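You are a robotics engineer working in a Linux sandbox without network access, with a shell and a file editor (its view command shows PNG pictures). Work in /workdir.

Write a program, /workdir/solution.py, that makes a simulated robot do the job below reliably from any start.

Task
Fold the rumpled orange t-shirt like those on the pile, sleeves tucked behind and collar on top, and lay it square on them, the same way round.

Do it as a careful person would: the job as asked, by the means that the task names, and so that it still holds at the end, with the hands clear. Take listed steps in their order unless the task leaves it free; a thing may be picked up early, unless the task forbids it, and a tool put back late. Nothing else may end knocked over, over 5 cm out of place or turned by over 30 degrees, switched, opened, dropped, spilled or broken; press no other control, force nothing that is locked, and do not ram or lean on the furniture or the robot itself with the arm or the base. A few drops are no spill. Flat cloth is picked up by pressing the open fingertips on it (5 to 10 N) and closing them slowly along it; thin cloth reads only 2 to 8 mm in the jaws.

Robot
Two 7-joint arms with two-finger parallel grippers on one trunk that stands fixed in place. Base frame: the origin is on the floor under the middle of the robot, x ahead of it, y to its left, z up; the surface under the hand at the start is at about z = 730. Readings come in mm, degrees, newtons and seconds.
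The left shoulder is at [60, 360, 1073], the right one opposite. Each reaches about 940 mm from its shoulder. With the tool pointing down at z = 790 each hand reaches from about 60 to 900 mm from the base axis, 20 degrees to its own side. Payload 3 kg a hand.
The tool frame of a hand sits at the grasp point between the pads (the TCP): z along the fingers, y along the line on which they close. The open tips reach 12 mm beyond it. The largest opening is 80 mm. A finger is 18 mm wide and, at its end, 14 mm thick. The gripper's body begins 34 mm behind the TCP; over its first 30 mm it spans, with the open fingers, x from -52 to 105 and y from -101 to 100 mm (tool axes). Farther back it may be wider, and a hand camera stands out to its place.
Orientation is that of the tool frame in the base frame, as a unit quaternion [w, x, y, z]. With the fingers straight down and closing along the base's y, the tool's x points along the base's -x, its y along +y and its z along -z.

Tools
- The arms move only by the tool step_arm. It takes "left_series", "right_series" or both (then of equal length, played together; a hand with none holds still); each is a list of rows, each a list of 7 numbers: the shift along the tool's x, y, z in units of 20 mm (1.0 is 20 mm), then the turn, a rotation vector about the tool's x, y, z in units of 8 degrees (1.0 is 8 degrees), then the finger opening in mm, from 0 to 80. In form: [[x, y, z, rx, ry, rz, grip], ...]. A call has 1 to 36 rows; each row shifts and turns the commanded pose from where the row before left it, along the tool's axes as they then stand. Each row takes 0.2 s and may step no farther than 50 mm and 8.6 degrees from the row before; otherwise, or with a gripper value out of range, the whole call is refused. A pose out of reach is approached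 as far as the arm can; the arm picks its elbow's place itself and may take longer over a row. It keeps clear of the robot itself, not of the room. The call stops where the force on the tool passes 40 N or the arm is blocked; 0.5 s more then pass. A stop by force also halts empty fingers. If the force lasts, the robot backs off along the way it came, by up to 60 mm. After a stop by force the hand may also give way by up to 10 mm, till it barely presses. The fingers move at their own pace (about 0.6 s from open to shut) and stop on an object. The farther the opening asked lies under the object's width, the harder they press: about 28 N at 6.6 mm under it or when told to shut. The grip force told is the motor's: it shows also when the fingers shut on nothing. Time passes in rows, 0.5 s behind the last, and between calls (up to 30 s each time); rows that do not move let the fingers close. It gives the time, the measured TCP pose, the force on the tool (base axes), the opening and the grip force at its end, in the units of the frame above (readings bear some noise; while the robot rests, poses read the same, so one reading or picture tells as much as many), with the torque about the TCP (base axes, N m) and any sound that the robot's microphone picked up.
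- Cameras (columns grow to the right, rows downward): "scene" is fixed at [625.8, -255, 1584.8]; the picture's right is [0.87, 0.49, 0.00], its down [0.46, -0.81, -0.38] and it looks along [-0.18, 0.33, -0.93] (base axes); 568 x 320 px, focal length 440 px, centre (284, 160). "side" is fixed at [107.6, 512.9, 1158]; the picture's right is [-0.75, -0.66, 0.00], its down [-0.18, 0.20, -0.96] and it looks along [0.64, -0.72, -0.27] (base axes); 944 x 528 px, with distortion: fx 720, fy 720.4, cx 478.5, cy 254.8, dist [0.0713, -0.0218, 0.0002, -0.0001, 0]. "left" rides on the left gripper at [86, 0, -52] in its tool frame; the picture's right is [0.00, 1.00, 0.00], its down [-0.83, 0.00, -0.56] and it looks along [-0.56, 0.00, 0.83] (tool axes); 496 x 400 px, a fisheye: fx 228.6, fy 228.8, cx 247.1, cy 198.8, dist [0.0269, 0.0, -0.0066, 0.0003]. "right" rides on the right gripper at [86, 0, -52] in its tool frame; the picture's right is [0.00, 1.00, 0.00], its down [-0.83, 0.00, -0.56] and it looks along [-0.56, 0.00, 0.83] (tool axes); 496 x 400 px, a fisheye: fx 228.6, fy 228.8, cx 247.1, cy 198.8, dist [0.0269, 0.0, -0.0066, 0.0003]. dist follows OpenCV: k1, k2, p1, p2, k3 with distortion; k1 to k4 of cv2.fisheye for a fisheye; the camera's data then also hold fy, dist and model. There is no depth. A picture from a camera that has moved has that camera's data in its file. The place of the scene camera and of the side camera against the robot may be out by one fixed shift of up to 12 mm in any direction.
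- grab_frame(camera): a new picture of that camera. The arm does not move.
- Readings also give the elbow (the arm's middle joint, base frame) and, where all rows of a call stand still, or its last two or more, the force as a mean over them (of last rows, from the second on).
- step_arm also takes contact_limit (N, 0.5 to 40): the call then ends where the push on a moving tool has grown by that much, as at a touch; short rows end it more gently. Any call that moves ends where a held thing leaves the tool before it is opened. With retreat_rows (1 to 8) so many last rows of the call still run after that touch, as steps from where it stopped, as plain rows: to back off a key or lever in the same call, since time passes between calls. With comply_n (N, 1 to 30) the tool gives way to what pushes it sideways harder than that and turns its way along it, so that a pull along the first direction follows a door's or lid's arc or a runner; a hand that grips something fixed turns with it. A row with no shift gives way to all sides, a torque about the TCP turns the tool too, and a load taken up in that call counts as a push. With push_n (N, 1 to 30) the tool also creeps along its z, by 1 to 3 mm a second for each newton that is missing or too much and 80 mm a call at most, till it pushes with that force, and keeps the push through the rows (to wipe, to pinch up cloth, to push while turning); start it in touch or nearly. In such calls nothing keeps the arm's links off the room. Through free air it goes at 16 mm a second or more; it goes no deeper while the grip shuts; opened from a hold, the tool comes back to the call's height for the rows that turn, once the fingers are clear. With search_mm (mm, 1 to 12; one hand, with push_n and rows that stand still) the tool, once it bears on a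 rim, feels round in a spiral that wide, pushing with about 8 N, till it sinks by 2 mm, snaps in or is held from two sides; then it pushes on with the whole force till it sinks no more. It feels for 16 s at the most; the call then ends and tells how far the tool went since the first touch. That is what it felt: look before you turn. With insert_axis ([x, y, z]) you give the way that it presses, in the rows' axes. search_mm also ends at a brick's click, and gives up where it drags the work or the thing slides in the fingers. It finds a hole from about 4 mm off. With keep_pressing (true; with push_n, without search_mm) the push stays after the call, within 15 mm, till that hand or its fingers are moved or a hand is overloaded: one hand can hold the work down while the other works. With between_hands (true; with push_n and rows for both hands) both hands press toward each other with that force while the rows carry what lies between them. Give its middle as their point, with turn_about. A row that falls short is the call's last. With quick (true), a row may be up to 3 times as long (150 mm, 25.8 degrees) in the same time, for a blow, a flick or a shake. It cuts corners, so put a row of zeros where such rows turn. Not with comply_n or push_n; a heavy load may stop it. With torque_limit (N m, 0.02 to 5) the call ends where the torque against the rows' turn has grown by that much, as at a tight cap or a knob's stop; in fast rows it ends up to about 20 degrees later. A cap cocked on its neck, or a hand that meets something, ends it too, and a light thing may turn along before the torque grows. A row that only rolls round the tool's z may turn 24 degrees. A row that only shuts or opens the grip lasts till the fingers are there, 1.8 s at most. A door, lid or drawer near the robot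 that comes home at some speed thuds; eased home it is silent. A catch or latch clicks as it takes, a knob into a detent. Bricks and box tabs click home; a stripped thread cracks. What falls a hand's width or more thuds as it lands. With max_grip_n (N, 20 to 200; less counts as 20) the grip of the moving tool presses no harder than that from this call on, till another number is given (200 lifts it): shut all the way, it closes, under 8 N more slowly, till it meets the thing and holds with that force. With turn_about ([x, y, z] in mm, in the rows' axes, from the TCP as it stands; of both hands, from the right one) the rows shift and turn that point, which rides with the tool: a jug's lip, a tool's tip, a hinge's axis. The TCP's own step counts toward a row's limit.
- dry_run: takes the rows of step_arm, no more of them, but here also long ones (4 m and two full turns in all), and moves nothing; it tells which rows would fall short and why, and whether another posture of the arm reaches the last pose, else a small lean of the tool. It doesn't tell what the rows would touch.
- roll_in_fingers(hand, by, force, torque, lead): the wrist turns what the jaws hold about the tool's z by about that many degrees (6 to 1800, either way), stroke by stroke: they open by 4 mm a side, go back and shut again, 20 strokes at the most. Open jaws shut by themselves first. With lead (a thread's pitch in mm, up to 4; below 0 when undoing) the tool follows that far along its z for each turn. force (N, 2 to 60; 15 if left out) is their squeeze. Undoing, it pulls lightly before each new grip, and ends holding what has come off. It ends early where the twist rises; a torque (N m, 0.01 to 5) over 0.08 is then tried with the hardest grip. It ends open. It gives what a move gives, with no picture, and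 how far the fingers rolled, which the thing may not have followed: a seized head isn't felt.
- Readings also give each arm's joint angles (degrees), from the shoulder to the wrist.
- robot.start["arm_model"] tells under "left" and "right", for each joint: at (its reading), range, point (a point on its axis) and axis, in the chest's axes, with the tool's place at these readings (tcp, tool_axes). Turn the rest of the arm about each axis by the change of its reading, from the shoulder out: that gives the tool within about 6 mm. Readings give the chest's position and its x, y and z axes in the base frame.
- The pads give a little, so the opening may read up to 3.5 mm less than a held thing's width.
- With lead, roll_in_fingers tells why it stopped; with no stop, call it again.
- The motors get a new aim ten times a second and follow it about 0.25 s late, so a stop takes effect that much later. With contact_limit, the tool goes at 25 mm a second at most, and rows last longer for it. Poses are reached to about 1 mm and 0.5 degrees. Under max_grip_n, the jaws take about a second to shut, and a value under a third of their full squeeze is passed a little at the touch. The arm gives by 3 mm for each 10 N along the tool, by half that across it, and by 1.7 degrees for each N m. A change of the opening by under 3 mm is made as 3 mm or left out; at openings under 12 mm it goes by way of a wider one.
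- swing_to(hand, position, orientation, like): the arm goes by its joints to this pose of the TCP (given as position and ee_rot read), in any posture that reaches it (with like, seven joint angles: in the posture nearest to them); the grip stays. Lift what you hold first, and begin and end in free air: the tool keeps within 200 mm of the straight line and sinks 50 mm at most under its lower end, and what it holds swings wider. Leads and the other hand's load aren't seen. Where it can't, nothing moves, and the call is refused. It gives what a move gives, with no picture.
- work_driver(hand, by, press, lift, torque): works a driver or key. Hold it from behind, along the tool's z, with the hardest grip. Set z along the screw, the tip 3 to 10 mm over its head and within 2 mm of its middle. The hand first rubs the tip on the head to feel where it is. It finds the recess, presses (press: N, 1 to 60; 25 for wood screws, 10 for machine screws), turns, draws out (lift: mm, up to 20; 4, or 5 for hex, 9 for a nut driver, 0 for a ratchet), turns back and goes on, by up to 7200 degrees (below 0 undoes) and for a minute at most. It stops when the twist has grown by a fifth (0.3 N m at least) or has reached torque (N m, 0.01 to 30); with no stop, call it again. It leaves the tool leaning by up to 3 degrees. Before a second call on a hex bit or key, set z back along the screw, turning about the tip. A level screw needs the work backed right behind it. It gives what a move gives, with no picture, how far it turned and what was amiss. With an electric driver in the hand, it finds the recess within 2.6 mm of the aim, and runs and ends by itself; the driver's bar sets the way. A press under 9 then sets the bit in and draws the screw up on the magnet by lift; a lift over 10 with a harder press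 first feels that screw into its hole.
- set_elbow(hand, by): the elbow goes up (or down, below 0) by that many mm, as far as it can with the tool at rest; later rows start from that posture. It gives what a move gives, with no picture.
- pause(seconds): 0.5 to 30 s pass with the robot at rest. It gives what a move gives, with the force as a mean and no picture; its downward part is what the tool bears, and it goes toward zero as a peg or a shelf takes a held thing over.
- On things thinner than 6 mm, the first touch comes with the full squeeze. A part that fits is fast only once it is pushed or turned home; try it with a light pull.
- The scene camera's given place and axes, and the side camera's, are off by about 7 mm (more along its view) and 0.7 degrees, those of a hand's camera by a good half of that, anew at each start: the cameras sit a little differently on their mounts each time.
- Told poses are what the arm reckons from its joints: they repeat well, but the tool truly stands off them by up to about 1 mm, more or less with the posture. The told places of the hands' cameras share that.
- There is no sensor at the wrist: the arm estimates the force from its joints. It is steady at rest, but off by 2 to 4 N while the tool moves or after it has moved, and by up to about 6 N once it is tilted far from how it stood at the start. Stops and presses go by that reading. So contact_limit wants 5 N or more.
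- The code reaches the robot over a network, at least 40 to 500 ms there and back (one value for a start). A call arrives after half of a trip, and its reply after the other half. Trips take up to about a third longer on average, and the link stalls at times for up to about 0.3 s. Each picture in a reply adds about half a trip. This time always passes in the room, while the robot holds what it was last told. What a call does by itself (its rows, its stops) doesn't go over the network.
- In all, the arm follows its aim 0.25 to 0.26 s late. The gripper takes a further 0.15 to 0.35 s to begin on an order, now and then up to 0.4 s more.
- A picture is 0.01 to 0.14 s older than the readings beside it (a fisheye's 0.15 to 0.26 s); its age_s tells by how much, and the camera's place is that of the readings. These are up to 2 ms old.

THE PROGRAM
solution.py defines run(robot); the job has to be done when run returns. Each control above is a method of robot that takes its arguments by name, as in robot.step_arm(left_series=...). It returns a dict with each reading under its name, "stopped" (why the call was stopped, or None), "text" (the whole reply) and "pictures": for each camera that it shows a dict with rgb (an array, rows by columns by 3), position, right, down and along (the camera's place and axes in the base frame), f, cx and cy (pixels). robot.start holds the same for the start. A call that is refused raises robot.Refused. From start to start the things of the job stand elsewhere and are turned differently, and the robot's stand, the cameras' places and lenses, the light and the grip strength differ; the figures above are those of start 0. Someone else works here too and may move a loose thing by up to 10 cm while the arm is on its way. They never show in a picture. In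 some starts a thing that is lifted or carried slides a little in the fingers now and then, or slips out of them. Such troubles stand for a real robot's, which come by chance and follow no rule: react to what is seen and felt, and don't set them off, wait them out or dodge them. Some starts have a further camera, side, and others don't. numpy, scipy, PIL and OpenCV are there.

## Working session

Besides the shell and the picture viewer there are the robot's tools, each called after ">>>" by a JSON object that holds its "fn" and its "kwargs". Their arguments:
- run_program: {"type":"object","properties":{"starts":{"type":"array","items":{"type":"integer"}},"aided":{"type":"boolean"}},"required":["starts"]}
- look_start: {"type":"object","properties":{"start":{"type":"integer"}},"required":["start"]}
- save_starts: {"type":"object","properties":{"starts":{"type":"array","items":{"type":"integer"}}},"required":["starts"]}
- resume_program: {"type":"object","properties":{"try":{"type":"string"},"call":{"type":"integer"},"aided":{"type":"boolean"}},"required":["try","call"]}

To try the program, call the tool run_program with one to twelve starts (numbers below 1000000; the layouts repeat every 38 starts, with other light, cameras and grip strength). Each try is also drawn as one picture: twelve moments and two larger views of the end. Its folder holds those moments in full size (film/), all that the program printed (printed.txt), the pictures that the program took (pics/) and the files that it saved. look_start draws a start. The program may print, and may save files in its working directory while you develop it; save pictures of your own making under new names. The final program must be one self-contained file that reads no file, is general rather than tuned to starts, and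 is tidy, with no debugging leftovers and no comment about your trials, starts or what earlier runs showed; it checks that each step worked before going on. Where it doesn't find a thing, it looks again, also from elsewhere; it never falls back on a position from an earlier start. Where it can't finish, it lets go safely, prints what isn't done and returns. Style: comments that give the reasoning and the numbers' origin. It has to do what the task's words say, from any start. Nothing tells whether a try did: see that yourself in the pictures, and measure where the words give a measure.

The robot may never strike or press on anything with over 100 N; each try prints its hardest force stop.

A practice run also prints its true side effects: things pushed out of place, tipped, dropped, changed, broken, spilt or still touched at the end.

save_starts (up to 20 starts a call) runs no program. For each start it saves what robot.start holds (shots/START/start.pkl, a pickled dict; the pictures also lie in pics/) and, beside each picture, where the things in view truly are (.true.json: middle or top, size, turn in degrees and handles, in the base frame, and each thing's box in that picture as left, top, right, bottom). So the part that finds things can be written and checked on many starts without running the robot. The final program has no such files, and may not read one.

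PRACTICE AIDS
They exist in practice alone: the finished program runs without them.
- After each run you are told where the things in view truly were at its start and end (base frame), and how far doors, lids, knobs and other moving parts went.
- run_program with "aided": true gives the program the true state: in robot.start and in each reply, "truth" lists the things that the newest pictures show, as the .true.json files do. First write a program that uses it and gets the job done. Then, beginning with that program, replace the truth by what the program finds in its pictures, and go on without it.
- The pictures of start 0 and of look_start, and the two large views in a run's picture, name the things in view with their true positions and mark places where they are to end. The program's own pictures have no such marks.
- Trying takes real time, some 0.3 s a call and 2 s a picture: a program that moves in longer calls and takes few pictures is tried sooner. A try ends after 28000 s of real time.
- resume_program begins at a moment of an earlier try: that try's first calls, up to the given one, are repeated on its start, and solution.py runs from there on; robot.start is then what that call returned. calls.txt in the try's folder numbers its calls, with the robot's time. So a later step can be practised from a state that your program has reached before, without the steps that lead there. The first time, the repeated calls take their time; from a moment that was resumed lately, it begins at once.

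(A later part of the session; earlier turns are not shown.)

```bash
cd /workdir && cat src/c_job.py src/z_dev.py dev/build.sh
```

```text
def jaws_across(hand, direction):
    """Yaw at which the jaws close across that direction, within the wrist's easy range."""
    return wrap(heading(direction), -45 * OUT[hand], 180)


def jaws_along(hand, direction):
    return wrap(heading(direction) + 90, -45 * OUT[hand], 180)


def edge_point(mask, inside, direction):
    """Where a ray from inside a mask leaves it for good."""
    steps = np.arange(0.0, 400.0)
    points = inside + steps[:, None] * direction
    cells = np.round((points - [PLAN_X[0], PLAN_Y[0]]) / CELL).astype(int)
    cells = np.clip(cells, 0, np.array(mask.shape) - 1)
    hits = np.nonzero(mask[cells[:, 0], cells[:, 1]])[0]
    if not len(hits):
        raise Trouble("no cloth where it should lie")
    return points[hits[-1]]


class Job:
    def __init__(self, robot):
        self.arms = Arms(robot)
        self.table = 730.0

    # ------------------------------------------------------------ looking

    def rise(self, z):
        low = {h: [dict(z=z, grip=max(self.arms.aim[h][6], 30))] for h in HANDS if self.arms.aim[h][2] < z - 1}
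        if low:
            self.arms.move(low)

    def overview(self, x, y, z=400.0):
        arms, T = self.arms, self.table
        arms.move({h: [dict(z=max(arms.aim[h][2], T + 120)), dict(x=x, y=y + 200 * OUT[h], z=T + z, yaw=-90 * OUT[h], pitch=-5, roll=0, grip=80)] for h in HANDS})
        return [arms.picture(h) for h in HANDS]

    def survey(self):
        arms, T = self.arms, self.table
        arms.move({h: [dict(x=480, y=-70 + 260 * OUT[h], z=T + 490, yaw=0, pitch=-5, roll=0, grip=80)] for h in HANDS})
        ahead = [arms.picture(h) for h in HANDS]
        inward = self.overview(500, 0, 470)
        plan = Plan(inward, T)
        band = (PLAN_Y > -250) & (PLAN_Y < 250)
        rises = np.mean((plan.light[6:] > 1.07 * plan.light[:-6])[:, band] & (plan.seen[:-6] & ~plan.orange[:-6] & ~plan.orange[6:])[:, band], 1)
        rows = np.nonzero((rises > 0.55) & (PLAN_X[3:-3] < 600))[0]
        self.near = PLAN_X[3 + rows[-1]] - 5
        plan = Plan(ahead, T + 41)
        things = plan.garments()
        self.pile = max(things, key=lambda m: area(m & plan.cream))
        self.pile_left = points_of(self.pile)[:, 1].max()
        plan = Plan(ahead, T + 65)
        wicker = opened(cv2.morphologyEx(((plan.yellow > 0.18) & (plan.red > 0.08)).astype(np.uint8), cv2.MORPH_CLOSE, disc(8)), 20)
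        wicker &= (PLAN_X[:, None] > self.near + 300) & (PLAN_X[:, None] < self.near + 680) & ~grown(np.any(plan.garments(), 0), 30)
        self.basket = points_of(wicker)[:, 1].min() if wicker.any() else 600.0
        self.yc = max(self.pile_left + 30 + LENGTH / 2, np.clip(self.basket - 260, -70, 0))
        self.xn = max(self.near + 25, 330)
        log('near', self.near, 'pile_left', self.pile_left, 'basket', self.basket, 'yc', self.yc, 'xn', self.xn)
        dbg('survey', plan, masks=[self.pile, wicker])
        plan = Plan(ahead + inward, T + 8)
        return plan

    def shirt_in(self, plan):
        things = [opened(m & ~grown(self.pile, 14), 5) for m in plan.garments()]
        return max(things, key=area)

    def look(self, tag):
        plan = Plan(self.overview(self.xn + 130, self.yc), self.table + 5)
        shirt = self.shirt_in(plan)
        lie = Lie(shirt)
        lie.face_up = area(shirt & plan.cream) > 2500
        log(tag, 'score', round(lie.score), 'angle', round(lie.angle, 1), lie.origin.round(), 'up', lie.face_up)
        dbg(tag, plan, polys=[CUT @ turned(lie.angle).T + lie.origin])
        return lie

    # ------------------------------------------------------------ handling

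    def pinch(self, spots, opening=44.0, thick=3.0, push=7.0):
        arms = self.arms
        z = self.table + TIP + thick
        arms.move({h: [dict(xy=p, z=z + 100, yaw=yaw, pitch=0, roll=0, grip=opening), dict(z=z + 8)] for h, (p, yaw) in spots.items()}, ease=1)
        lift = {h: (opening / 2 + 7) * abs(arms.axes(h)[2, 1]) + 9 * abs(arms.axes(h)[2, 0]) for h in spots}
        arms.move({h: [dict(z=z + lift[h] + 1)] for h in spots}, pace=4)
        arms.move({h: [dict(z=z + lift[h] + 0.99), dict(z=z + lift[h] + 0.98), dict(z=z + lift[h] + 0.97, grip=0)] for h in spots}, pace=0.01, wait=1, push_n=push, pressing=True)
        log('pinched', {h: arms.opening(h) for h in spots})
        if min(arms.opening(h) for h in spots) < 1.2:
            raise Trouble("a pinch caught nothing")

    def release(self, hands, opening=40.0):
        self.arms.move({h: [dict(grip=opening)] for h in hands})

    def open_up(self, plan):
        arms, T = self.arms, self.table
        heap = self.shirt_in(plan)
        rim = outline(heap)
        middle = points_of(heap).mean(0)
        tip = rim[np.argmax((rim - middle)[:, 1] + 0.5 * np.linalg.norm(rim - middle, axis=1))]
        d = tip_direction(heap, tip)
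        dbg('heap', plan, [tip], masks=[heap])
        arms.move({'right': [dict(x=450, y=-450, z=1150, yaw=90)]})
        self.pinch({'left': (tip - 20 * d, jaws_across('left', d))})
        xw, ya = max(self.near + 170, 450), max(self.pile_left + 70, -150)
        arms.move({'left': [dict(xy=(tip + middle) / 2, z=T + 250), dict(x=xw, y=ya, z=T + 600, yaw=-90)]}, ease=2, wait=2)
        for yaw in (-90, 0, -170):
            arms.move({'left': [dict(y=ya + 20, z=T + 560, yaw=yaw), dict(y=ya + 190, z=T + 495), dict(y=ya + 480, z=T + 290)],
                       'right': [dict(), dict(), dict(x=xw, y=ya + 60, z=T + 330, yaw=90, pitch=-15)]}, ease=2)
            plan = Plan([arms.picture('right')], T + 5)
            shirt = self.shirt_in(plan)
            rim = outline(shirt)
            rim = rim[rim[:, 1] < arms.at('left')[1] - 150]
            tip = rim[np.argmax(np.linalg.norm(rim - arms.at('left')[:2], axis=1))]
            d = tip_direction(shirt, tip)
            reach = np.linalg.norm(tip - arms.at('left')[:2])
            log('tail', tip, d.round(2), round(reach))
            dbg('tail', plan, [tip], masks=[shirt])
            if reach > 397:
                break
            arms.move({'right': [dict(x=450, y=-450, z=1150), dict()], 'left': [dict(y=ya + 350, z=T + 450), dict(y=ya, z=T + 600)]}, ease=2, wait=2)
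        else:
            raise Trouble("the lowest corner keeps curling under")
        ear = V(2) == 1
        self.pinch({'right': (tip - 22 * d, wrap(heading(d) + 90, 0, 180)) if ear else (tip - 20 * d, jaws_across('right', d))})
        yc, xn = self.yc, self.xn
        yd = yc + 30
        x0 = xn + 380
        arms.move({'left': [dict(z=T + 400), dict(x=x0, y=yd + 250, yaw=-90)],
                   'right': [dict(z=T + 200), dict(x=x0, y=yd - 250, z=T + 400, yaw=0 if ear else 90)]}, ease=2, wait=2)
        snap('diag')
        arms.move({h: [dict(x=x0 - 110, z=T + 335), dict(x=xn + 10, z=T + 70)] for h in HANDS}, ease=2)
        arms.move({'left': [dict(y=yd + 235, z=T + 35)], 'right': [dict(z=T + 50)]})
        self.release(['left'], 50)
        arms.move({'left': [dict(z=T + 150), dict(x=xn + 170, y=yd + 90, z=T + 400, pitch=-10, grip=80)]})
        plan = Plan([arms.picture('left')], T + 6)
        shirt = self.shirt_in(plan)
        lie = Lie(shirt)
        side = 1 if lie.place(137, 263)[0] > lie.place(137, -263)[0] else -1
        shoulder = lie.place(55, 118 * side)
        log('diagonal', round(lie.score), round(lie.angle), shoulder.round(), 'print', area(shirt & plan.cream))
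        dbg('diag', plan, [shoulder], polys=[CUT @ turned(lie.angle).T + lie.origin])
        if lie.score < 400:
            raise Trouble("the collar does not show")
        self.pinch({'left': (shoulder, wrap(lie.angle, -90, 180))})
        if ear:
            self.hang_and_lay(388, 300, right=dict(pitch=30), rise=25)
        else:
            self.hang_and_lay(388, 300, right=dict(pitch=-40), rise=25)

    def hang_and_lay(self, span, body, right={}, rise=0.0, tilt=0.0):
        arms, T, xn = self.arms, self.table, self.xn
        drop = 385.0
        x0 = min(xn + 450, 900)
        y = {'left': self.yc - LENGTH / 2 + 15 + span, 'right': self.yc - LENGTH / 2 + 15}
        dz = {'left': 0.0, 'right': rise}
        more = {'left': {}, 'right': right}
        x_up = {h: arms.aim[h][0] for h in HANDS}
        arms.move({h: [dict(z=T + 130), dict(x=x0 - 130, y=y[h], z=T + drop + 20 + dz[h], **{**dict(yaw=-90 * OUT[h]), **more[h]}), dict(x=x0)] for h in HANDS}, ease=2, wait=3)
        snap('hang')
        arms.move({h: [dict(x=x0 - 110, z=T + drop - 50 + dz[h]), dict(x=xn + 40 - dz[h], z=T + 50 + dz[h] / 2, **({'pitch': more[h]['pitch'] / 2} if 'pitch' in more[h] else {})),
                       dict(x=xn + 5 - dz[h], z=T + 28, roll=tilt * OUT[h], pitch=0)] for h in HANDS}, ease=2)
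        snap('laid')
        self.release(HANDS)

    def turn_over(self, lie, width):
        side = 1 if lie.place(0, 100)[0] > lie.place(0, -100)[0] else -1
        along, out = way(lie.angle), way(lie.angle + 90 * side)
        t = width / 2 + 3 if lie.face_up else 128.0
        top = edge_point(lie.mask, lie.place(150, t * side), -along)
        rim = outline(lie.mask)
        corner = rim[np.argmax(rim @ unit(along + 0.8 * out))]
        t_hem = t - 5 if lie.face_up else 128.0
        hem = edge_point(lie.mask, corner - (HALF_WIDTH - t_hem) * out - 100 * along, along)
        log('turn_over', top.round(), corner.round(), lie.local(corner).round(), hem.round(), lie.local(hem).round())
        top, hem = top + 17 * along, hem - 15 * along
        self.pinch({h: (p, wrap(lie.angle, -90 * OUT[h], 180)) for h, p in zip(HANDS, (top, hem))})
        self.hang_and_lay(LENGTH - 15 - lie.local(top)[0] - 4, 260, tilt=22.0 if lie.face_up else 0.0)

    def far_flap(self, lie, width):
        arms, T = self.arms, self.table
        side = 1 if lie.place(0, 100)[0] > lie.place(0, -100)[0] else -1
        along, out = way(lie.angle), way(lie.angle + 90 * side)
        rim = outline(lie.mask)
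        corner = rim[np.argmax(rim @ unit(along + 0.8 * out))]
        tip = rim[np.argmax(rim @ out)]
        grips = {'left': tip - 24 * out + 3 * along, 'right': corner - 14 * out - 16 * along}
        if V(3) == 2:
            grips['left'] = lie.place(150, 205 * side)
        self.pinch({h: (grips[h], wrap(lie.angle, -90 * OUT[h], 180)) for h in HANDS}, opening=40)
        steps = {}
        for h, line in zip(HANDS, (width / 2 - 2, width / 2 - 8)):
            s, t = lie.local(grips[h])
            r = t * side - line
            log('flap', h, round(s), round(t), round(r))
            steps[h] = [dict(xy=lie.place(s, side * (line + r * np.cos(a) - 4 * a / np.pi)), z=T + 16 + 10 * a / np.pi + (0.7 * r + 5) * np.sin(a)) for a in np.linspace(0, np.pi, 9)[1:]]
        arms.move(steps, pace=30, ease=1)
        snap('flap')
        self.release(HANDS)

    def half_fold(self, lie):
        arms, T = self.arms, self.table
        points = lie.local(points_of(lie.mask))
        mid = lambda a, b: np.mean(np.percentile(points[(points[:, 0] > a) & (points[:, 0] < b), 1], [1, 99]))
        log('widths', [np.percentile(points[abs(points[:, 0] - s) < 10, 1], [0.5, 99.5]).round().tolist() for s in (70, 150, 230, 320, 420) if np.any(abs(points[:, 0] - s) < 10)])
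        along = way(lie.angle)
        hem = edge_point(lie.mask, lie.place(300, mid(350, 420)), along)
        start = hem - 16 * along
        goal = lie.place(18 + 16 + 8, mid(60, 150))
        arms.move({'right': [dict(x=self.xn + 60, y=min(self.yc - 430, -380), z=T + 380)]})
        self.pinch({'left': (start, wrap(lie.angle + 90, 0, 180))})
        r = np.linalg.norm(goal - start) / 2
        high = (0.45, 0.8)[V(2, 2)]
        arms.move({'left': [dict(xy=(start + goal) / 2 + (start - goal) / 2 * np.cos(a), z=T + 16 + 22 * a / np.pi + high * r * np.sin(a)) for a in np.linspace(0, np.pi, 9)[1:]]}, pace=30, ease=1)
        snap('half')
        self.release(['left'])

    def carry(self, lie):
        arms, T = self.arms, self.table
        plan = Plan(self.overview(self.xn + 130, self.yc + 60, 350), T + 12)
        bundle = self.shirt_in(plan)
        along = way(lie.angle)
        points = lie.local(points_of(bundle))
        s1 = np.percentile(points[:, 0], 99.5)
        t = np.mean(np.percentile(points[points[:, 0] > s1 - 70, 1], [1, 99]))
        fold = edge_point(bundle, lie.place(100, t), along)
        log('bundle', np.percentile(points, [0.3, 99.7], axis=0).round().tolist())
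        dbg('bundle', plan, [fold], masks=[bundle])
        c = points_of(self.pile).mean(0)
        arms.move({'left': [dict(x=450, y=560, z=T + 380)], 'right': [dict(xy=c + [0, -30], z=T + 330, yaw=90, pitch=-20)]})
        plan = Plan([arms.picture('right')], T + 38)
        pile = max(plan.garments(), key=lambda m: area(m & self.pile))
        (cx, cy), (a, b), angle = cv2.minAreaRect(points_of(pile).astype(np.float32))
        centre = np.array([cx, cy])
        hint = centre - points_of(pile & plan.cream).mean(0)
        angle = wrap(angle, heading(hint), 90)
        u = way(angle)
        log('pile', centre.round(), round(a), round(b), round(angle, 1))
        dbg('pile', plan, [centre], masks=[pile])
        deep = (22, 12, 30)[V(3, 4)]
        self.pinch({'right': (fold - deep * along, wrap(lie.angle + 90, 0, 180))}, opening=66 if deep < 30 else 76, thick=8)
        Z = T + 41
        yaw = wrap(angle + 90, 90)
        start = arms.aim['right'][:2].copy()
        arms.move({'right': [dict(xy=start - 10 * along, z=T + 90), dict(xy=start - 50 * along, z=T + 200), dict(xy=start - 70 * along, z=T + 260), dict(z=Z + 275),
                             dict(xy=centre + 160 * u, yaw=yaw), dict(z=Z + 245)]}, pace=35, ease=2, wait=3)
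        snap('carry')
        arms.move({'right': [dict(xy=centre + 85 * u, z=Z + 210, roll=-12), dict(xy=centre - 25 * u, z=Z + 125, roll=-25), dict(xy=centre - 108 * u, z=Z + 28, roll=-35)]}, pace=25, ease=1)
        snap('placed')
        self.release(['right'], 50)
        arms.move({'right': [dict(xy=centre - 140 * u, z=Z + 75), dict(xy=centre + [0, -30], z=T + 330, yaw=90, pitch=-20, roll=0, grip=80)]})
        dbg('end', Plan([arms.picture('right')], T + 55))
        snap('end')


def run(robot):
    job = Job(robot)
    width = 212.0
    job.open_up(job.survey())
    lie = job.look('laid')
    for _ in range(3):
        if lie.score < 400:
            raise Trouble("not open")
        was_up = lie.face_up
        job.turn_over(lie, width)
        lie = job.look('turned')
        if was_up:
            break
    job.far_flap(lie, width)
    strip = job.look('strip')
    strip.angle, strip.origin = lie.angle, lie.origin
    job.half_fold(strip)
    job.carry(strip)

# DEV
import time as _time, pickle as _pickle, os as _os, traceback as _tb
_STARTS={'[592.8, 198.4, 1058.6]': 0, '[514.4, 235.2, 1042.1]': 1, '[429.2, 320.9, 1070.9]': 2, '[593.8, 146.2, 1058.7]': 3, '[605.8, 155.3, 1085.8]': 4, '[603.1, 122.6, 1071.9]': 5, '[407.8, -46.7, 1083.3]': 6, '[640.3, 276.7, 1090.0]': 7, '[603.7, 276.4, 1009.8]': 8, '[515.4, 243.8, 1014.1]': 9, '[536.8, 280.1, 995.9]': 10, '[529.8, 281.0, 1090.2]': 11, '[408.7, 37.9, 1090.3]': 12, '[482.7, 48.1, 1039.8]': 13, '[657.0, 116.0, 1085.8]': 14, '[587.3, 182.0, 1079.2]': 15, '[520.4, 96.4, 1094.5]': 16, '[580.0, 249.8, 1060.4]': 17, '[407.6, 47.4, 1056.2]': 18, '[648.6, 177.1, 1030.0]': 19, '[652.1, 178.7, 1081.7]': 20, '[520.4, 294.4, 1069.3]': 21, '[491.5, 219.6, 1036.4]': 22, '[545.7, 90.3, 1001.1]': 23, '[577.3, 173.0, 1096.2]':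 24, '[547.9, 265.8, 1085.6]': 25, '[544.4, 225.6, 1058.1]': 26, '[664.5, 197.8, 1021.5]': 27, '[489.9, 257.4, 1068.9]': 28, '[679.6, 126.8, 1073.0]': 29, '[630.8, 204.4, 997.8]': 30, '[561.2, 165.0, 1013.3]': 31, '[551.9, 116.9, 1090.2]': 32, '[607.6, 211.7, 1002.3]': 33, '[606.2, 228.7, 993.7]': 34, '[616.6, 222.6, 1092.1]': 35, '[656.9, 184.3, 1058.1]': 36, '[577.7, 278.0, 1048.0]': 37}
_S={'n':0,'shots':0,'robot':None}
_ORDER=[0,1,2,3,6,7,10,11,13,16,26,28]
def V(n,every=1):
    k=_ORDER.index(_S['n']) if _S['n'] in _ORDER else _S['n']
    return k//every%n
def log(*a):
    with open('log.txt','a') as f: print(*a,file=f)
def _r(v): return np.round(np.array(v,float)).astype(int).tolist()
class _Log:
    def __init__(s,robot):
        s.r=robot; s.start=robot.start; s.Refused=robot.Refused; s.t0=_time.time(); s.n=0; s.last=None
    def __getattr__(s,name):
        def call(**k):
            rep=getattr(s.r,name)(**k); s.n+=1
            if name=='dry_run':
                log(f'#{s.n} dry',rep['text'][:300]); return rep
            if name=='grab_frame':
                tr=[t for t in rep.get('truth') or [] if t['name']=='orange t-shirt']
                txt=' '.join(f"{a}={np.array(t[a]).tolist()}".replace('.0','').replace(' ','') for t in tr for a in t if a not in('name','box','centre','corners'))
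                if txt!=s.last: log(f"#{s.n} pic {k['camera']}",txt)
                s.last=txt
                return rep
            n=len(k.get('left_series') or k.get('right_series') or [])
            extra=[l for l in rep['text'].split('\n') if 'reach' in l or 'left the' in l or 'sound' in l or 'heard' in l]
            log(f"#{s.n} [{_time.time()-s.t0:.0f}s t={rep['t']}] {name[:4]} {n}",{a:b for a,b in k.items() if 'series' not in a} or '',
              *[f"| {h[0]} {_r(rep[h+'_position'])} F{_r(rep[h+'_wrist_force'])} w{rep[h+'_grip_width']}".replace(', ',',') for h in HANDS if h+'_series' in k or name!='step_arm'],rep['stopped'] or '',*extra)
            return rep
        return call
def dbg(tag,plan,points=(),polys=(),masks=()):
    _S['shots']+=1
    im=np.clip(plan.colour*200,0,255).astype(np.uint8)[:,:,::-1].copy()
    px=lambda p:np.round((np.asarray(p,float)[...,:2][...,::-1]-[PLAN_Y[0],PLAN_X[0]])/CELL).astype(np.int32)
    for m in masks: cv2.drawContours(im,cv2.findContours(m.astype(np.uint8),cv2.RETR_LIST,cv2.CHAIN_APPROX_NONE)[0],-1,(255,0,255),1)
    for p in polys: cv2.polylines(im,[px(p)],True,(0,160,0),1)
    for p in points: cv2.circle(im,tuple(px(p).tolist()),3,(255,0,0),-1)
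    cv2.imwrite(f"d{_S['shots']:02d}_{tag}.png",im[::-1,::-1])
    _pickle.dump(plan.cameras,open(f"d{_S['shots']:02d}_{tag}.pkl",'wb'))
def snap(tag):
    _S['shots']+=1; r=_S['robot']
    for cam in ('side','scene'):
        if cam in _S['cams']:
            cv2.imwrite(f"s{_S['shots']:02d}_{tag}_{cam}.jpg",r.grab_frame(camera=cam)['pictures'][cam]['rgb'][:,:,::-1])
_run=run
def run(robot):
    _S['n']=_STARTS.get(str(robot.start['left_position']),0); _S['robot']=_Log(robot); _S['cams']=list(robot.start['pictures']) or ['side','scene']
    log('start',_S['n'],_os.getcwd())
    try: _run(_S['robot'])
    except Exception as e:
        log(_tb.format_exc()); print('EXC',repr(e)[:100])
cd /workdir; cat src/a_motion.py src/b_vision.py src/b2_shape.py src/c_job.py src/z_dev.py > solution.py; python3 -m py_compile solution.py
```

```bash
cd /workdir && cat dev/sheet.py dev/fake.py dev/fake_script.py; ls runs/008_start3 runs/008_start3/film | head -120; cat runs/008_start3/log.txt | cut -c1-220
```

```text
"sheet.py RUN starts(comma|all) glob [cols] [half-size mm] [scale]: crops of the plan pictures round the shirt, one row a start"
import sys,glob,os,re,cv2,numpy as np,pickle
sys.path.insert(0,'/workdir/dev')
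from zoom import *
run=sys.argv[1]; starts=sorted(int(d.split('start')[1]) for d in glob.glob(f'/workdir/runs/{run}_start*')) if sys.argv[2]=='all' else list(map(int,sys.argv[2].split(',')))
pat=re.compile(sys.argv[3]); cols=int(sys.argv[4]); half=float(sys.argv[5]) if len(sys.argv)>5 else 310; sc=float(sys.argv[6]) if len(sys.argv)>6 else 0.55
N=int(2*half*sc); ims=[]
for n in starts:
    d=f'/workdir/runs/{run}_start{n}/'
    fs=sorted((f for f in os.listdir(d) if re.match(r'[ds]\d\d_',f) and not f.endswith('png') and pat.search(f)),key=lambda f:f[1:3])
    for f in fs:
        if f.endswith('pkl'):
            cams=pickle.load(open(d+f,'rb')); z=785 if 'end' in f or 'pile' in f else 737
            plan=Plan(cams,float(z)); g=plan.garments()
            if 'end' in f or 'pile' in f: m=max(g,key=lambda m:area(m&plan.cream))
            else: m=max(g,key=lambda m:points_of(m)[:,1].mean()+area(m)/1000)
            p=points_of(m); c=(p.min(0)+p.max(0))/2
            im=ortho(cams,c[0]-half,c[0]+half,c[1]-half,c[1]+half,z,sc,False)
        else:
            im=cv2.imread(d+f); h,w=im.shape[:2]; k=N/min(w,int(h*1.3)); im=cv2.resize(im,None,fx=k,fy=k,interpolation=cv2.INTER_AREA); x=max(0,(im.shape[1]-N)//2); im=im[:,x:x+N]
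        o=np.zeros((N,N,3),np.uint8); o[:min(N,im.shape[0]),:min(N,im.shape[1])]=im[:N,:N]
        cv2.putText(o,f'{n} {f[:-4]}',(4,14),0,0.5,(0,130,0),2); ims.append(o)
while len(ims)%cols: ims.append(ims[0]*0)
cv2.imwrite('/workdir/view/a.jpg',np.vstack([np.hstack(ims[i:i+cols]) for i in range(0,len(ims),cols)]),[1,88])
"kinematic stand-in with scripted masks, for checking code paths and clearances offline"
import sys,pickle,numpy as np,os,cv2,inspect
from scipy.spatial.transform import Rotation
sys.path.insert(0,'/workdir/dev')
from layouts import layout
G={}
exec(compile(open('/workdir/solution.py').read(),'/workdir/solution.py','exec'),G)
globals().update({k:v for k,v in G.items() if k[0]!='_' and k!='run'})
BODY=np.array([[x,y,z] for x in(-32,32) for y in(-100,100) for z in(-37,-100)]+[[105,y,z] for y in(-25,25) for z in(-36,-80)],float)
class Fake:
    class Refused(Exception): pass
    def __init__(s,n):
        s.start=pickle.load(open(f'/workdir/shots/{n}/start.pkl','rb')); s.s=dict(s.start); s.s['text']=''; s.n=n
    def step_arm(s,**k):
        s.s=dict(s.s); P={}
        n=len(k.get('left_series') or k.get('right_series'))
        who=[f.function for f in inspect.stack()[3:7] if f.function not in('move','_play','call','run')]
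        for h in HANDS:
            rows=k.get(h+'_series') or [[0]*6+[s.s[h+'_grip_width']]]*n
            assert len(rows)<=36
            p=np.array(s.s[h+'_position']); w,x,y,z=s.s[h+'_ee_rot']; R=Rotation.from_quat([x,y,z,w]); P[h]=[]
            for r in rows:
                assert np.linalg.norm(r[:3])*20<=50 and np.linalg.norm(r[3:6])*8<=8.6 and 0<=r[6]<=80.5
                p=p+R.apply(np.array(r[:3])*20); R=R*Rotation.from_rotvec(np.array(r[3:6])*8,degrees=True); P[h].append((p,R))
            sp=min(spare_reach(h,p,R.apply([0,0,1])) for p,R in P[h]); low=min((p+R.apply(BODY))[:,2].min() for p,R in P[h])
            if sp<2: print(s.n,who,h,'REACH',round(sp))
            if low<736: print(s.n,who,h,'BODY LOW',round(low))
            if r[6]==0 and s.s[h+'_grip_width']>10 and abs(R.apply([0,0,1])[2])<0.99: print(s.n,who,h,'pinch lean',round(np.degrees(np.arccos(abs(R.apply([0,0,1])[2])))),'uneven',round(np.degrees(np.arcsin(abs(R.apply([0,1,0])[2])))))
            x,y,z,w=R.as_quat(); s.s[h+'_position']=p.round(1).tolist(); s.s[h+'_ee_rot']=[w,x,y,z]; s.s[h+'_grip_width']=max(r[6],3)
        def arm(h,p,R):
            w=p-207*R.apply([0,0,1]); d=unit(SHOULDER[h]+[0,0,300]-w)
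            return np.array([p+(w-p)*a for a in(0.3,0.65,1,1.3)]+[w+d*a for a in(80,160,240)])
        gap=min(np.linalg.norm(arm('left',*a)[:,None]-arm('right',*b)[None],axis=2).min() for a,b in zip(P['left'],P['right']))
        if gap<215: print(s.n,who,'ARMS',round(gap))
        s.s['t']=round(s.s['t']+n*.2+.7,1); return s.s
    def grab_frame(s,camera): return {'pictures':{camera:s.start['pictures'][camera]}}
def main(n):
    os.makedirs('/tmp/fk',exist_ok=True); os.chdir('/tmp/fk')
    if os.path.exists('log.txt'): os.remove('log.txt')
    L=layout(n); t=max((t for k,t in L.items() if 'folded' in k),key=lambda t:t['centre'][2])
    c=np.array(t['centre'][:2]); a=way(t['yaw']+90); b=way(t['yaw']+180)
    pile=filled([c+i*122*a+j*107*b for i,j in((1,1),(1,-1),(-1,-1),(-1,1))]); cream=filled([c-50*a+i*50*a+j*70*b for i,j in((1,1),(1,-1),(-1,-1),(-1,1))])
    near=NEAR[n]; hc=np.array(L['orange t-shirt']['centre'][:2])
    exec(open('/workdir/dev/fake_script.py').read(),{**G,**locals(),'G':G})
    f=Fake(n); G['run'](f); txt=open('log.txt').read()
    if 'Traceback' in txt: print(txt[txt.index('Traceback'):])
    print(n,'sim time',f.s['t'])
NEAR=dict(zip([0,1,2,3,4,5,6,7,8,9,10,11,13,14,15,16,17,18,19,20,21,22,23,24,25,26,27,28,29,30,31,32,33,34,35,36,37],[340,432,456,280,324,380,186,386,296,342,190,488,360,240,336,384,190,240,404,386,450,390,284,290,246,240,294,190,238,388,342,390,406,400,336,382,346]))
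for n in sys.argv[1:]: main(int(n))
import inspect
class P:
    def __init__(s,cams,z):
        s.cream=cream.copy(); s.cameras=[]; s.colour=np.ones(pile.shape+(3,))
    def garments(s): return [pile]
G['Plan']=P; G['dbg']=lambda *a,**k:None; G['snap']=lambda *a:None
def survey(self):
    self.near=near; self.pile=pile; self.pile_left=points_of(pile)[:,1].max(); self.basket=max(self.pile_left+450,100)
    self.yc=max(self.pile_left+30+LENGTH/2,np.clip(self.basket-260,-70,0)); self.xn=max(self.near+25,330); self.k=0
    self.overview(500,0,470)
    return P(0,0)
def shirt_in(self,plan):
    self.k+=1; k=self.k; T=lambda ang,o:CUT@turned(ang).T+o
    X=PLAN_X[:,None]; Y=PLAN_Y[None]
    if k==1: return filled([hc+110*way(a) for a in range(0,360,20)]+[hc+[0,150]][:0])
    if k==2: l=self.arms.at('left')[:2]; return filled([l,l+[100,-300],l+[0,-420],l+[-100,-300]])
    if k==3: return filled(T(-135,[self.xn+240,self.yc+180]))&(X>self.xn)
    m=filled(T(-90,[self.xn+(130 if k<6 else 106),self.yc+227]))&(X>self.xn)
    if k==5: plan.cream|=m
    if k>=7: m&=X<self.xn+212
    if k>=8: m&=Y>self.yc-5
    return m
Job.survey=survey; Job.shirt_in=shirt_in
runs/008_start3:
calls.txt
d01_survey.pkl
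d01_survey.png
d02_heap.pkl
d02_heap.png
d03_tail.pkl
d03_tail.png
d04_tail.pkl
d04_tail.png
d06_diag.pkl
d06_diag.png
d09_laid.pkl
d09_laid.png
d12_turned.pkl
d12_turned.png
film
film.png
log.txt
pics
printed.txt
s05_diag_scene.jpg
s05_diag_side.jpg
s07_hang_scene.jpg
s07_hang_side.jpg
s08_laid_scene.jpg
s08_laid_side.jpg
s10_hang_scene.jpg
s10_hang_side.jpg
s11_laid_scene.jpg
s11_laid_side.jpg
s13_hang_scene.jpg
s13_hang_side.jpg
s14_laid_scene.jpg
s14_laid_side.jpg
solution.py

runs/008_start3/film:
00_0s.png
01_12s.png
02_30s.png
03_42s.png
04_51s.png
05_64s.png
06_80s.png
07_92s.png
08_103s.png
09_116s.png
10_129s.png
11_139s.png
start 3 /workdir/runs/008_start3
#1 [1s t=1.7] step 5  | l [480,190,1220] F[0,0,-1] w80.0 | r [480,-330,1220] F[-2,-1,0] w80.0 
#2 pic left top_z=810 own_corners=[[493,-95,736],[528,-54,732],[554,-117,731],[578,61,737]] lies_open=0.2 neck=[598,-53,732]
#4 [6s t=5.5] step 12  | l [500,200,1200] F[0,1,0] w80.0 | r [499,-199,1200] F[-3,0,-1] w80.0 
near 297.0 pile_left -300.0 basket 178.0 yc -42.5 xn 330
#7 [12s t=9.0] step 6  | r [448,-450,1149] F[-2,0,0] w80.0 
#8 [16s t=12.1] step 12  | l [561,43,752] F[1,0,1] w44.0 
#9 [23s t=13.2] step 2  | l [561,41,747] F[1,0,2] w44.0 
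#10 [44s t=15.9] step 4 {'push_n': 7.0} | l [562,40,745] F[0,2,8] w3.6 
pinched {'left': 3.6}
#11 [91s t=20.3] step 18  | l [470,-152,1326] F[0,1,-1] w3.4 
#12 [129s t=24.4] step 16  | l [468,330,1020] F[1,-1,0] w3.4 | r [468,-90,1060] F[-3,-2,1] w80.0 
#13 pic right top_z=1023 own_corners=[[465,95,734],[466,-21,732],[545,-13,732],[471,352,1007]] lies_open=0.29 neck=[487,235,773]
tail [440. -36.] [ 0.12 -0.99] 367
#14 [176s t=29.7] step 21  | l [468,-149,1331] F[1,-1,-2] w3.4 | r [451,-451,1150] F[-2,0,0] w80.0 
#15 [238s t=36.6] step 27  | l [466,331,1020] F[1,0,-1] w3.2 | r [467,-90,1061] F[-2,-1,-1] w80.0 
#16 pic right top_z=1023 own_corners=[[508,114,756],[449,-73,733],[513,80,731],[443,335,1009]] lies_open=0.29 neck=[456,305,759]
tail [450. -72.] [-0.34 -0.94] 403
#17 [280s t=41.3] step 18  | r [457,-53,752] F[-3,1,1] w44.0 
#18 [289s t=42.4] step 2  | r [457,-51,747] F[-2,1,1] w44.0 
#19 [313s t=45.4] step 4 {'push_n': 7.0} | r [459,-50,744] F[-4,1,8] w3.8 
pinched {'right': 3.8}
#20 [378s t=50.3] step 21  | l [711,237,1129] F[1,0,0] w3.2 | r [709,-264,1125] F[-1,-4,0] w3.6 
#21 pic side top_z=1131 own_corners=[[687,-76,888],[707,-267,1107],[725,-136,773],[712,260,1116]] lies_open=0.21 neck=[710,127,876]
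#22 pic scene top_z=1131 own_corners=[[680,-75,888],[707,-267,1107],[733,-136,773],[712,260,1116]] lies_open=0.22 neck=[716,128,876]
#23 [440s t=54.4] step 14  | l [340,237,800] F[1,0,0] w3.2 | r [340,-265,800] F[1,-1,-1] w3.6 
#24 [462s t=56.2] step 1  | l [340,222,764] F[1,1,0] w3.2 | r [341,-262,780] F[-2,-2,2] w3.6 
#25 [491s t=57.8] step 1  | l [340,223,765] F[1,1,0] w50.0 
#26 [520s t=60.8] step 10  | l [498,77,1131] F[0,2,1] w80.0 
#27 pic left top_z=784 own_corners=[[495,-84,732],[339,-264,761],[668,-129,735],[317,248,739]] lies_open=0.7 neck=[553,131,732]
diagonal 477 -134 [610.  17.] print 7016.0
#28 [559s t=64.2] step 10  | l [613,16,753] F[0,0,1] w44.0 
#29 [570s t=65.3] step 2  | l [610,18,747] F[0,0,1] w44.0 
#30 [601s t=68.2] step 4 {'push_n': 7.0} | l [611,16,745] F[0,1,7] w3.2 
pinched {'left': 3.2}
#31 [655s t=74.2] step 24  | l [779,133,1131] F[0,0,-1] w3.2 | r [779,-256,1160] F[-1,-1,1] w3.6 
#32 pic side top_z=1173 own_corners=[[790,-293,842],[783,-246,1145],[806,93,984],[739,80,744]] lies_open=0.15 neck=[786,165,1008]
#33 pic scene top_z=1172 own_corners=[[805,-292,842],[783,-246,1145],[813,93,985],[765,79,742]] lies_open=0.16 neck=[792,165,1009]
#34 [688s t=79.1] step 17  | l [334,131,759] F[1,0,2] w3.2 | r [310,-258,759] F[-2,-2,2] w3.6 
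#35 pic side top_z=763 own_corners=[[604,-296,732],[315,-258,741],[466,82,744],[695,84,734]] lies_open=0.79 neck=[431,168,732]
#37 [699s t=81.4] step 1  | l [335,133,758] F[1,0,1] w40.2 | r [310,-254,758] F[-3,-2,2] w39.6 
#38 [716s t=86.7] step 10  | l [459,156,1131] F[1,1,0] w80.0 | r [460,-243,1130] F[-3,1,-1] w79.6 
#39 pic left top_z=768 own_corners=[[604,-296,732],[331,-257,735],[467,82,743],[695,84,734]] lies_open=0.79 neck=[432,168,732]
laid score 573 angle -83.7 [422. 180.] up False
turn_over [554. 150.] [ 608. -288.] [486. 134.] [ 582. -297.] [492. 107.]
#41 [722s t=90.5] step 10  | l [557,134,753] F[1,0,1] w44.0 | r [580,-283,753] F[-4,-1,1] w43.6 
#42 [727s t=91.8] step 2  | l [555,134,746] F[1,0,1] w44.0 | r [580,-282,746] F[-4,0,0] w43.6 
#43 [760s t=98.1] step 4 {'push_n': 7.0} | l [556,133,745] F[1,-2,7] w3.6 | r [581,-282,744] F[-5,-1,7] w4.4 
pinched {'left': 3.6, 'right': 4.4}
#44 [786s t=102.4] step 18  | l [780,118,1132] F[2,-1,0] w3.6 | r [780,-256,1131] F[-1,-1,-1] w4.2 
#45 pic side top_z=1140 own_corners=[[785,-273,1111],[780,-269,827],[749,97,747],[800,108,997]] lies_open=0.17 neck=[776,166,1019]
#46 pic scene top_z=1140 own_corners=[[785,-273,1111],[772,-267,827],[755,95,747],[804,107,998]] lies_open=0.17 neck=[775,166,1019]
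#47 [815s t=107.0] step 16  | l [336,123,757] F[1,1,0] w3.6 | r [335,-256,759] F[-3,0,-1] w4.2 
#48 pic side top_z=766 own_corners=[[340,-273,738],[612,-264,732],[694,109,733],[455,116,738]] lies_open=0.73 neck=[418,180,732]
#49 pic scene top_z=766 own_corners=[[340,-272,738],[612,-264,732],[694,109,733],[455,116,738]] lies_open=0.73 neck=[418,180,732]
#50 [828s t=109.0] step 1  | l [335,120,757] F[1,1,0] w39.6 | r [336,-255,758] F[-4,-1,0] w40.2 
#51 [833s t=112.1] step 9  | l [459,159,1130] F[1,0,0] w79.6 | r [459,-243,1130] F[-2,-2,-1] w80.0 
#52 pic left top_z=764 own_corners=[[342,-273,737],[612,-264,732],[693,109,733],[456,115,737]] lies_open=0.73 neck=[419,179,732]
turned score 593 angle -80.3 [418. 191.] up True
turn_over [531. 176.] [ 626. -258.] [478. 129.] [ 576. -267.] [478.  78.]
#54 [839s t=116.0] step 10  | l [534,157,754] F[-1,0,1] w43.6 | r [575,-252,754] F[-3,-1,0] w44.0 
#55 [845s t=117.2] step 2  | l [534,160,746] F[-1,1,0] w43.6 | r [574,-251,747] F[-3,-2,1] w44.0 
#56 [876s t=123.5] step 4 {'push_n': 7.0} | l [535,160,745] F[0,0,6] w5.8 | r [573,-252,744] F[-2,-2,7] w3.2 
pinched {'left': 5.8, 'right': 3.2}
#57 [902s t=128.0] step 18  | l [779,130,1133] F[0,0,0] w3.2 | r [781,-255,1131] F[-2,-1,-1] w3.4 
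#58 pic side top_z=1139 own_corners=[[782,-285,858],[780,-276,1092],[818,96,980],[750,84,765]] lies_open=0.17 neck=[783,167,1023]
#59 pic scene top_z=1139 own_corners=[[766,-285,858],[779,-276,1092],[812,96,979],[715,81,770]] lies_open=0.18 neck=[776,167,1023]
#60 [928s t=133.2] step 18  | l [336,130,756] F[1,-1,0] w3.2 | r [336,-254,758] F[-1,-1,1] w3.2 
#61 pic side top_z=765 own_corners=[[586,-284,732],[367,-276,739],[487,98,747],[675,89,731]] lies_open=0.69 neck=[429,173,732]
#63 [938s t=135.3] step 1  | l [335,130,758] F[1,-1,0] w40.2 | r [335,-255,758] F[-2,0,0] w40.2 
#64 [942s t=139.3] step 9  | l [374,140,937] F[1,0,0] w80.0 | r [387,-251,969] F[-1,0,0] w80.0  left hand out of reach, approached as far as the arm can: row 5 (row 5: joint 6, 7 at its end (1 is at the shoulder); short 
Traceback (most recent call last):
  File "solution.py", line 681, in run
    try: _run(_S['robot'])
         ~~~~^^^^^^^^^^^^^
  File "solution.py", line 623, in run
    lie = job.look('turned')
  File "solution.py", line 428, in look
    plan = Plan(self.overview(self.xn + 130, self.yc), self.table + 5)
                ~~~~~~~~~~~~~^^^^^^^^^^^^^^^^^^^^^^^^
  File "solution.py", line 395, in overview
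    arms.move({h: [dict(z=max(arms.aim[h][2], T + 120)), dict(x=x, y=y + 200 * OUT[h], z=T + z, yaw=-90 * OUT[h], pitch=-5, roll=0, grip=80)] for h in HANDS})
    ~~~~~~~~~^^^^^^^^^^^^^^^^^^^^^^^^^^^^^^^^^^^^^^^^^^^^^^^^^^^^^^^^^^^^^^^^^^^^^^^^^^^^^^^^^^^^^^^^^^^^^^^^^^^^^^^^^^^^^^^^^^^^^^^^^^^^^^^^^^^^^^^^^^^^^^^^^
  File "solution.py", line 133, in move
    self._play({h: (p[first:first + 36], r[first:first + 36]) for h, (p, r) in paths.items()}, options)
    ~~~~~~~~~~^^^^^^^^^^^^^^^^^^^^^^^^^^^^^^^^^^^^^^^^^^^^^^^^^^^^^^^^^^^^^^^^^^^^^^^^^^^^^^^^^^^^^^^^^
  File "solution.py", line 159, in _play
    raise Trouble("a move fell short: %s" % (self.now["stopped"] or "out of reach"))
<run_path>.Trouble: a move fell short: out of reach
```

View /workdir/start0/pics/000_side.png

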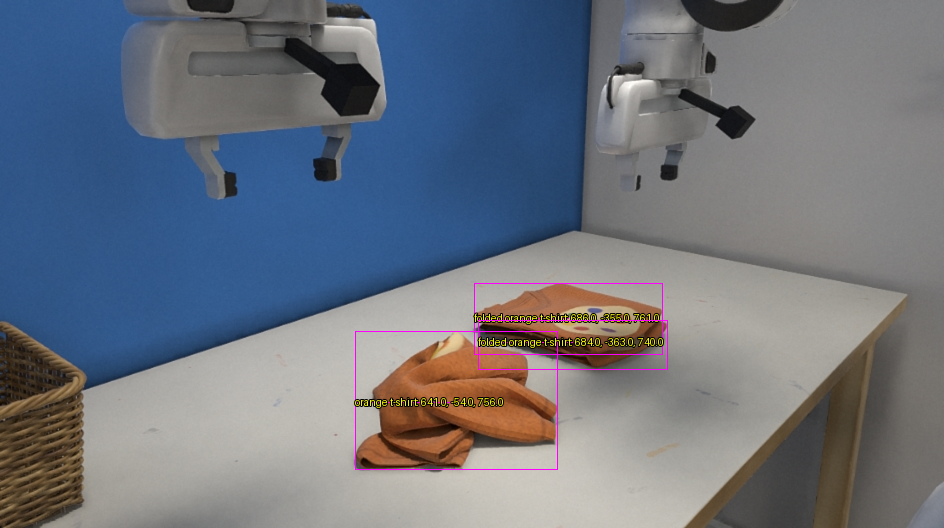

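```bash
cd /workdir && for d in runs/008_start*; do echo $d $(ls $d | grep -E '^d.*png' | tr '\n' ' '); done; python3 dev/sheet.py 008 2,6,13,16,26,28 '^d.*(laid|turned|strip)' 4 310 0.6
```

```text
runs/008_start0 d01_survey.png d02_heap.png d03_tail.png d05_diag.png d08_laid.png d11_turned.png d14_turned.png d16_strip.png
runs/008_start1 d01_survey.png d02_heap.png d03_tail.png d04_tail.png d06_diag.png d09_laid.png
runs/008_start10 d01_survey.png d02_heap.png d03_tail.png d04_tail.png d06_diag.png d09_laid.png d12_turned.png d15_turned.png d17_strip.png
runs/008_start11 d01_survey.png d02_heap.png d03_tail.png d04_tail.png d05_tail.png
runs/008_start13 d01_survey.png d02_heap.png d03_tail.png d04_tail.png d06_diag.png d09_laid.png d12_turned.png d15_turned.png d17_strip.png d19_bundle.png d20_pile.png d23_end.png
runs/008_start16 d01_survey.png d02_heap.png d03_tail.png d04_tail.png d06_diag.png d09_laid.png
runs/008_start2 d01_survey.png d02_heap.png d03_tail.png d05_diag.png d08_laid.png d11_turned.png d14_turned.png d16_strip.png d18_bundle.png d19_pile.png d22_end.png
runs/008_start26 d01_survey.png d02_heap.png d03_tail.png d04_tail.png d06_diag.png d09_laid.png d12_turned.png
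runs/008_start28 d01_survey.png d02_heap.png d03_tail.png d04_tail.png d06_diag.png d09_laid.png d12_turned.png
runs/008_start3 d01_survey.png d02_heap.png d03_tail.png d04_tail.png d06_diag.png d09_laid.png d12_turned.png
runs/008_start6 d01_survey.png d02_heap.png d03_tail.png d05_diag.png
runs/008_start7 d01_survey.png d02_heap.png d03_tail.png d04_tail.png d06_diag.png d09_laid.png
```

View /workdir/view/a.jpg

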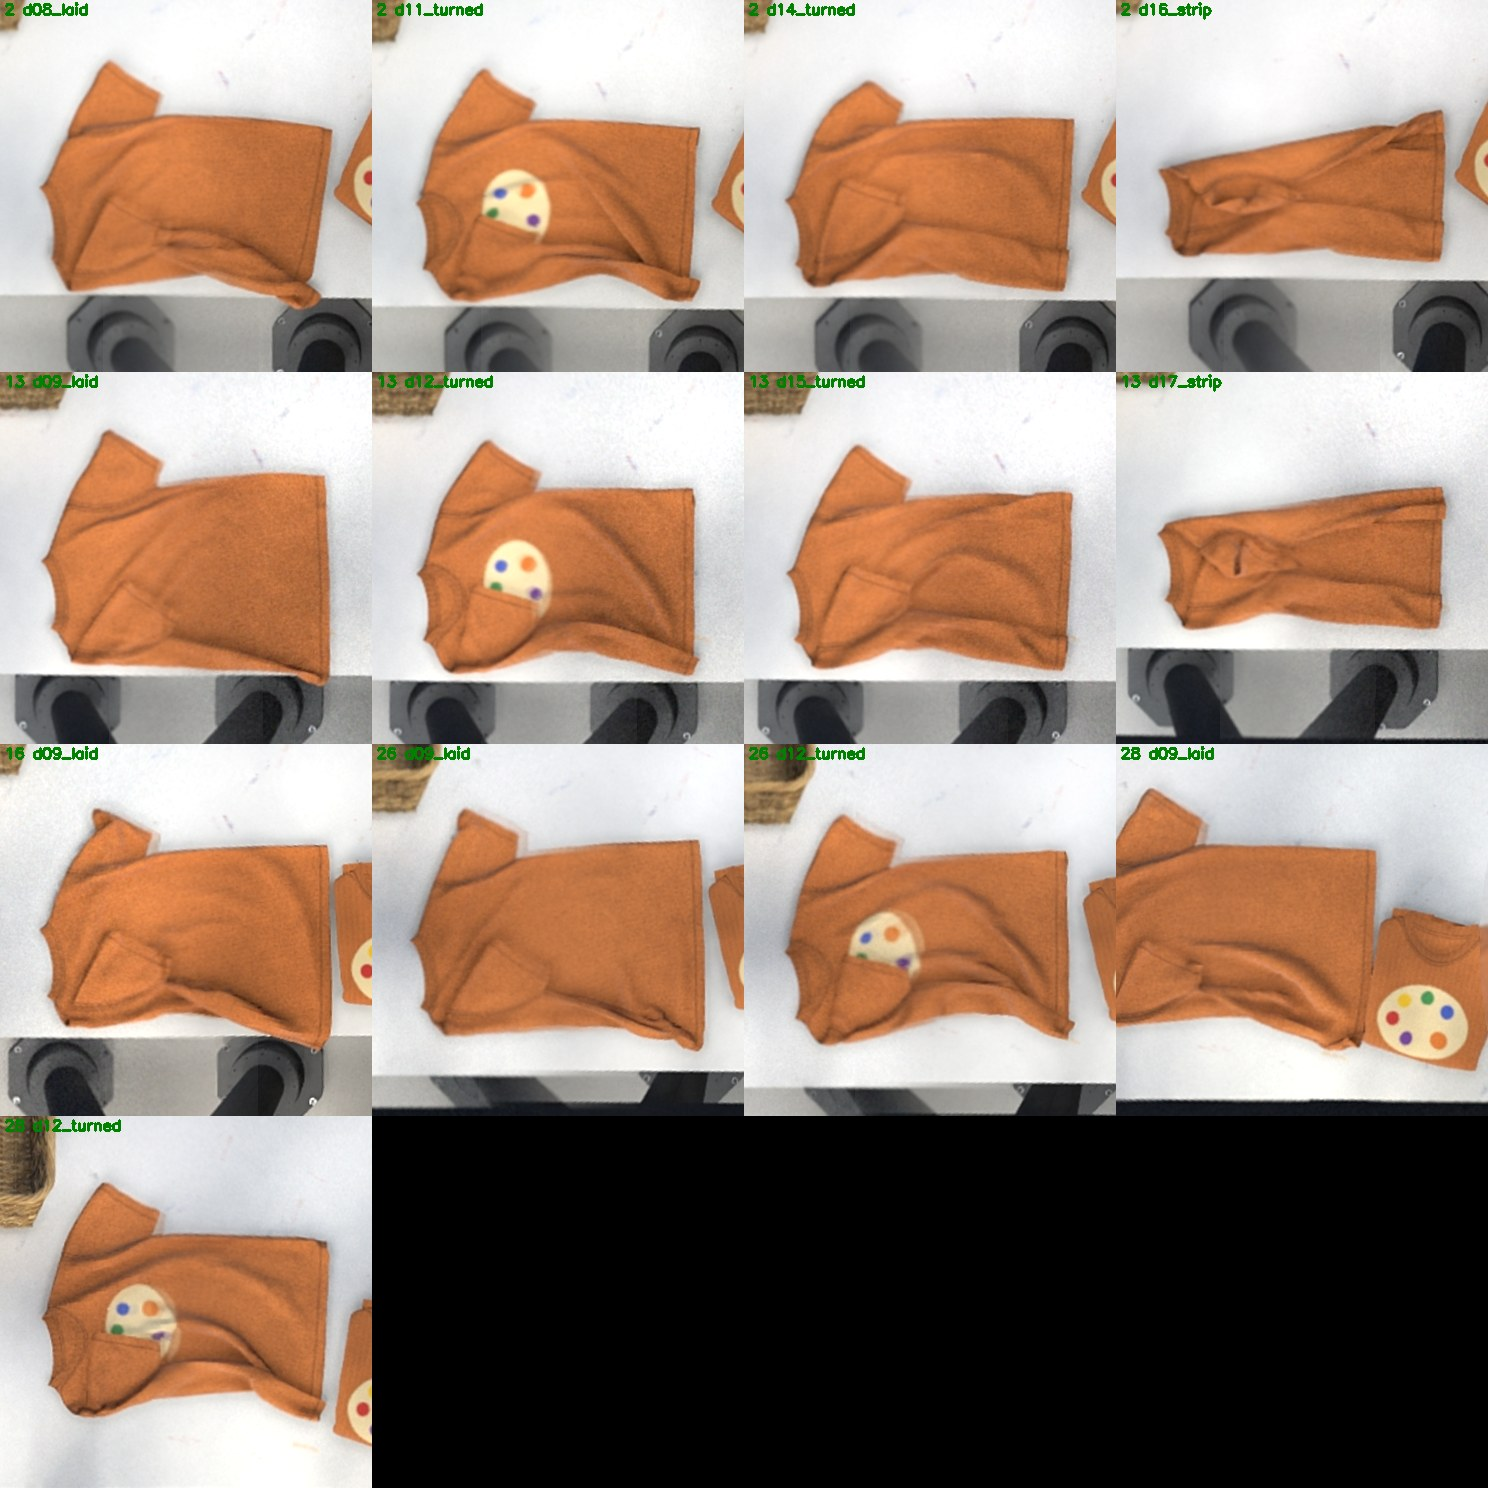

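```bash
cd /workdir && ls runs/008_start2 runs/008_start13 | grep -E 's(1[5-9]|2)' | tr '\n' ' '; python3 dev/sheet.py 008 2,13 '(half|bundle|carry|placed|end)' 5 200 0.8; tail -22 runs/008_start13/log.txt | cut -c1-200
```

```text
s16_flap_scene.jpg s16_flap_side.jpg s18_half_scene.jpg s18_half_side.jpg s21_carry_scene.jpg s21_carry_side.jpg s22_placed_scene.jpg s22_placed_side.jpg s24_end_scene.jpg s24_end_side.jpg s15_flap_scene.jpg s15_flap_side.jpg s17_half_scene.jpg s17_half_side.jpg s20_carry_scene.jpg s20_carry_side.jpg s21_placed_scene.jpg s21_placed_side.jpg s23_end_scene.jpg s23_end_side.jpg pinched {'left': 2.8}
#81 [925s t=175.6] step 17  | l [472,116,766] F[-1,0,1] w2.8 
#82 pic side top_z=779 own_corners=[[487,59,766],[467,70,754],[537,58,740],[520,37,747]] lies_open=0.24 neck=[488,143,732]
#84 [936s t=177.7] step 1  | l [472,114,768] F[0,1,0] w40.0 
#85 [943s t=181.4] step 15  | l [503,190,1080] F[1,1,-1] w80.0 | r [502,-210,1078] F[0,-1,0] w80.0 
#86 pic left top_z=778 own_corners=[[490,57,765],[467,68,753],[537,58,740],[520,36,748]] lies_open=0.24 neck=[488,143,732]
bundle [[16.0, -100.0], [234.0, 98.0]]
#88 [946s t=185.2] step 10  | l [448,560,1111] F[1,0,-1] w80.0 | r [640,-616,1059] F[1,0,0] w80.0 
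pile [ 651. -592.] 232 211 15.3
#90 [951s t=189.7] step 17  | r [487,-47,757] F[0,1,2] w76.0 
#91 [958s t=190.8] step 2  | r [488,-45,752] F[0,-2,4] w76.0 
#92 [983s t=194.4] step 4 {'push_n': 7.0} | r [488,-46,753] F[-1,0,7] w8.7 
pinched {'right': 8.7}
#93 [1058s t=202.1] step 34  | r [806,-551,1014] F[1,0,0] w7.8 
#94 pic side top_z=1034 own_corners=[[739,-499,813],[771,-604,802],[784,-499,909],[780,-516,944]] lies_open=0.1 neck=[838,-510,819]
#95 pic scene top_z=1034 own_corners=[[737,-498,814],[769,-604,803],[783,-499,909],[780,-516,944]] lies_open=0.1 neck=[836,-510,819]
#96 [1091s t=207.8] step 15  | r [546,-620,801] F[2,-1,2] w7.8 
#97 pic side top_z=850 own_corners=[[679,-517,773],[704,-618,773],[613,-530,798],[585,-556,777]] lies_open=0.2 neck=[706,-533,773]
#98 pic scene top_z=850 own_corners=[[679,-517,773],[704,-618,773],[613,-530,798],[585,-557,777]] lies_open=0.2 neck=[706,-533,773]
#99 [1104s t=209.9] step 1  | r [546,-621,798] F[1,-2,0] w49.9 
#100 [1112s t=213.0] step 8  | r [650,-622,1060] F[1,-2,0] w80.0 
#101 pic right top_z=830 own_corners=[[680,-517,773],[704,-618,773],[613,-529,798],[585,-557,778]] lies_open=0.24 neck=[707,-533,773]
```

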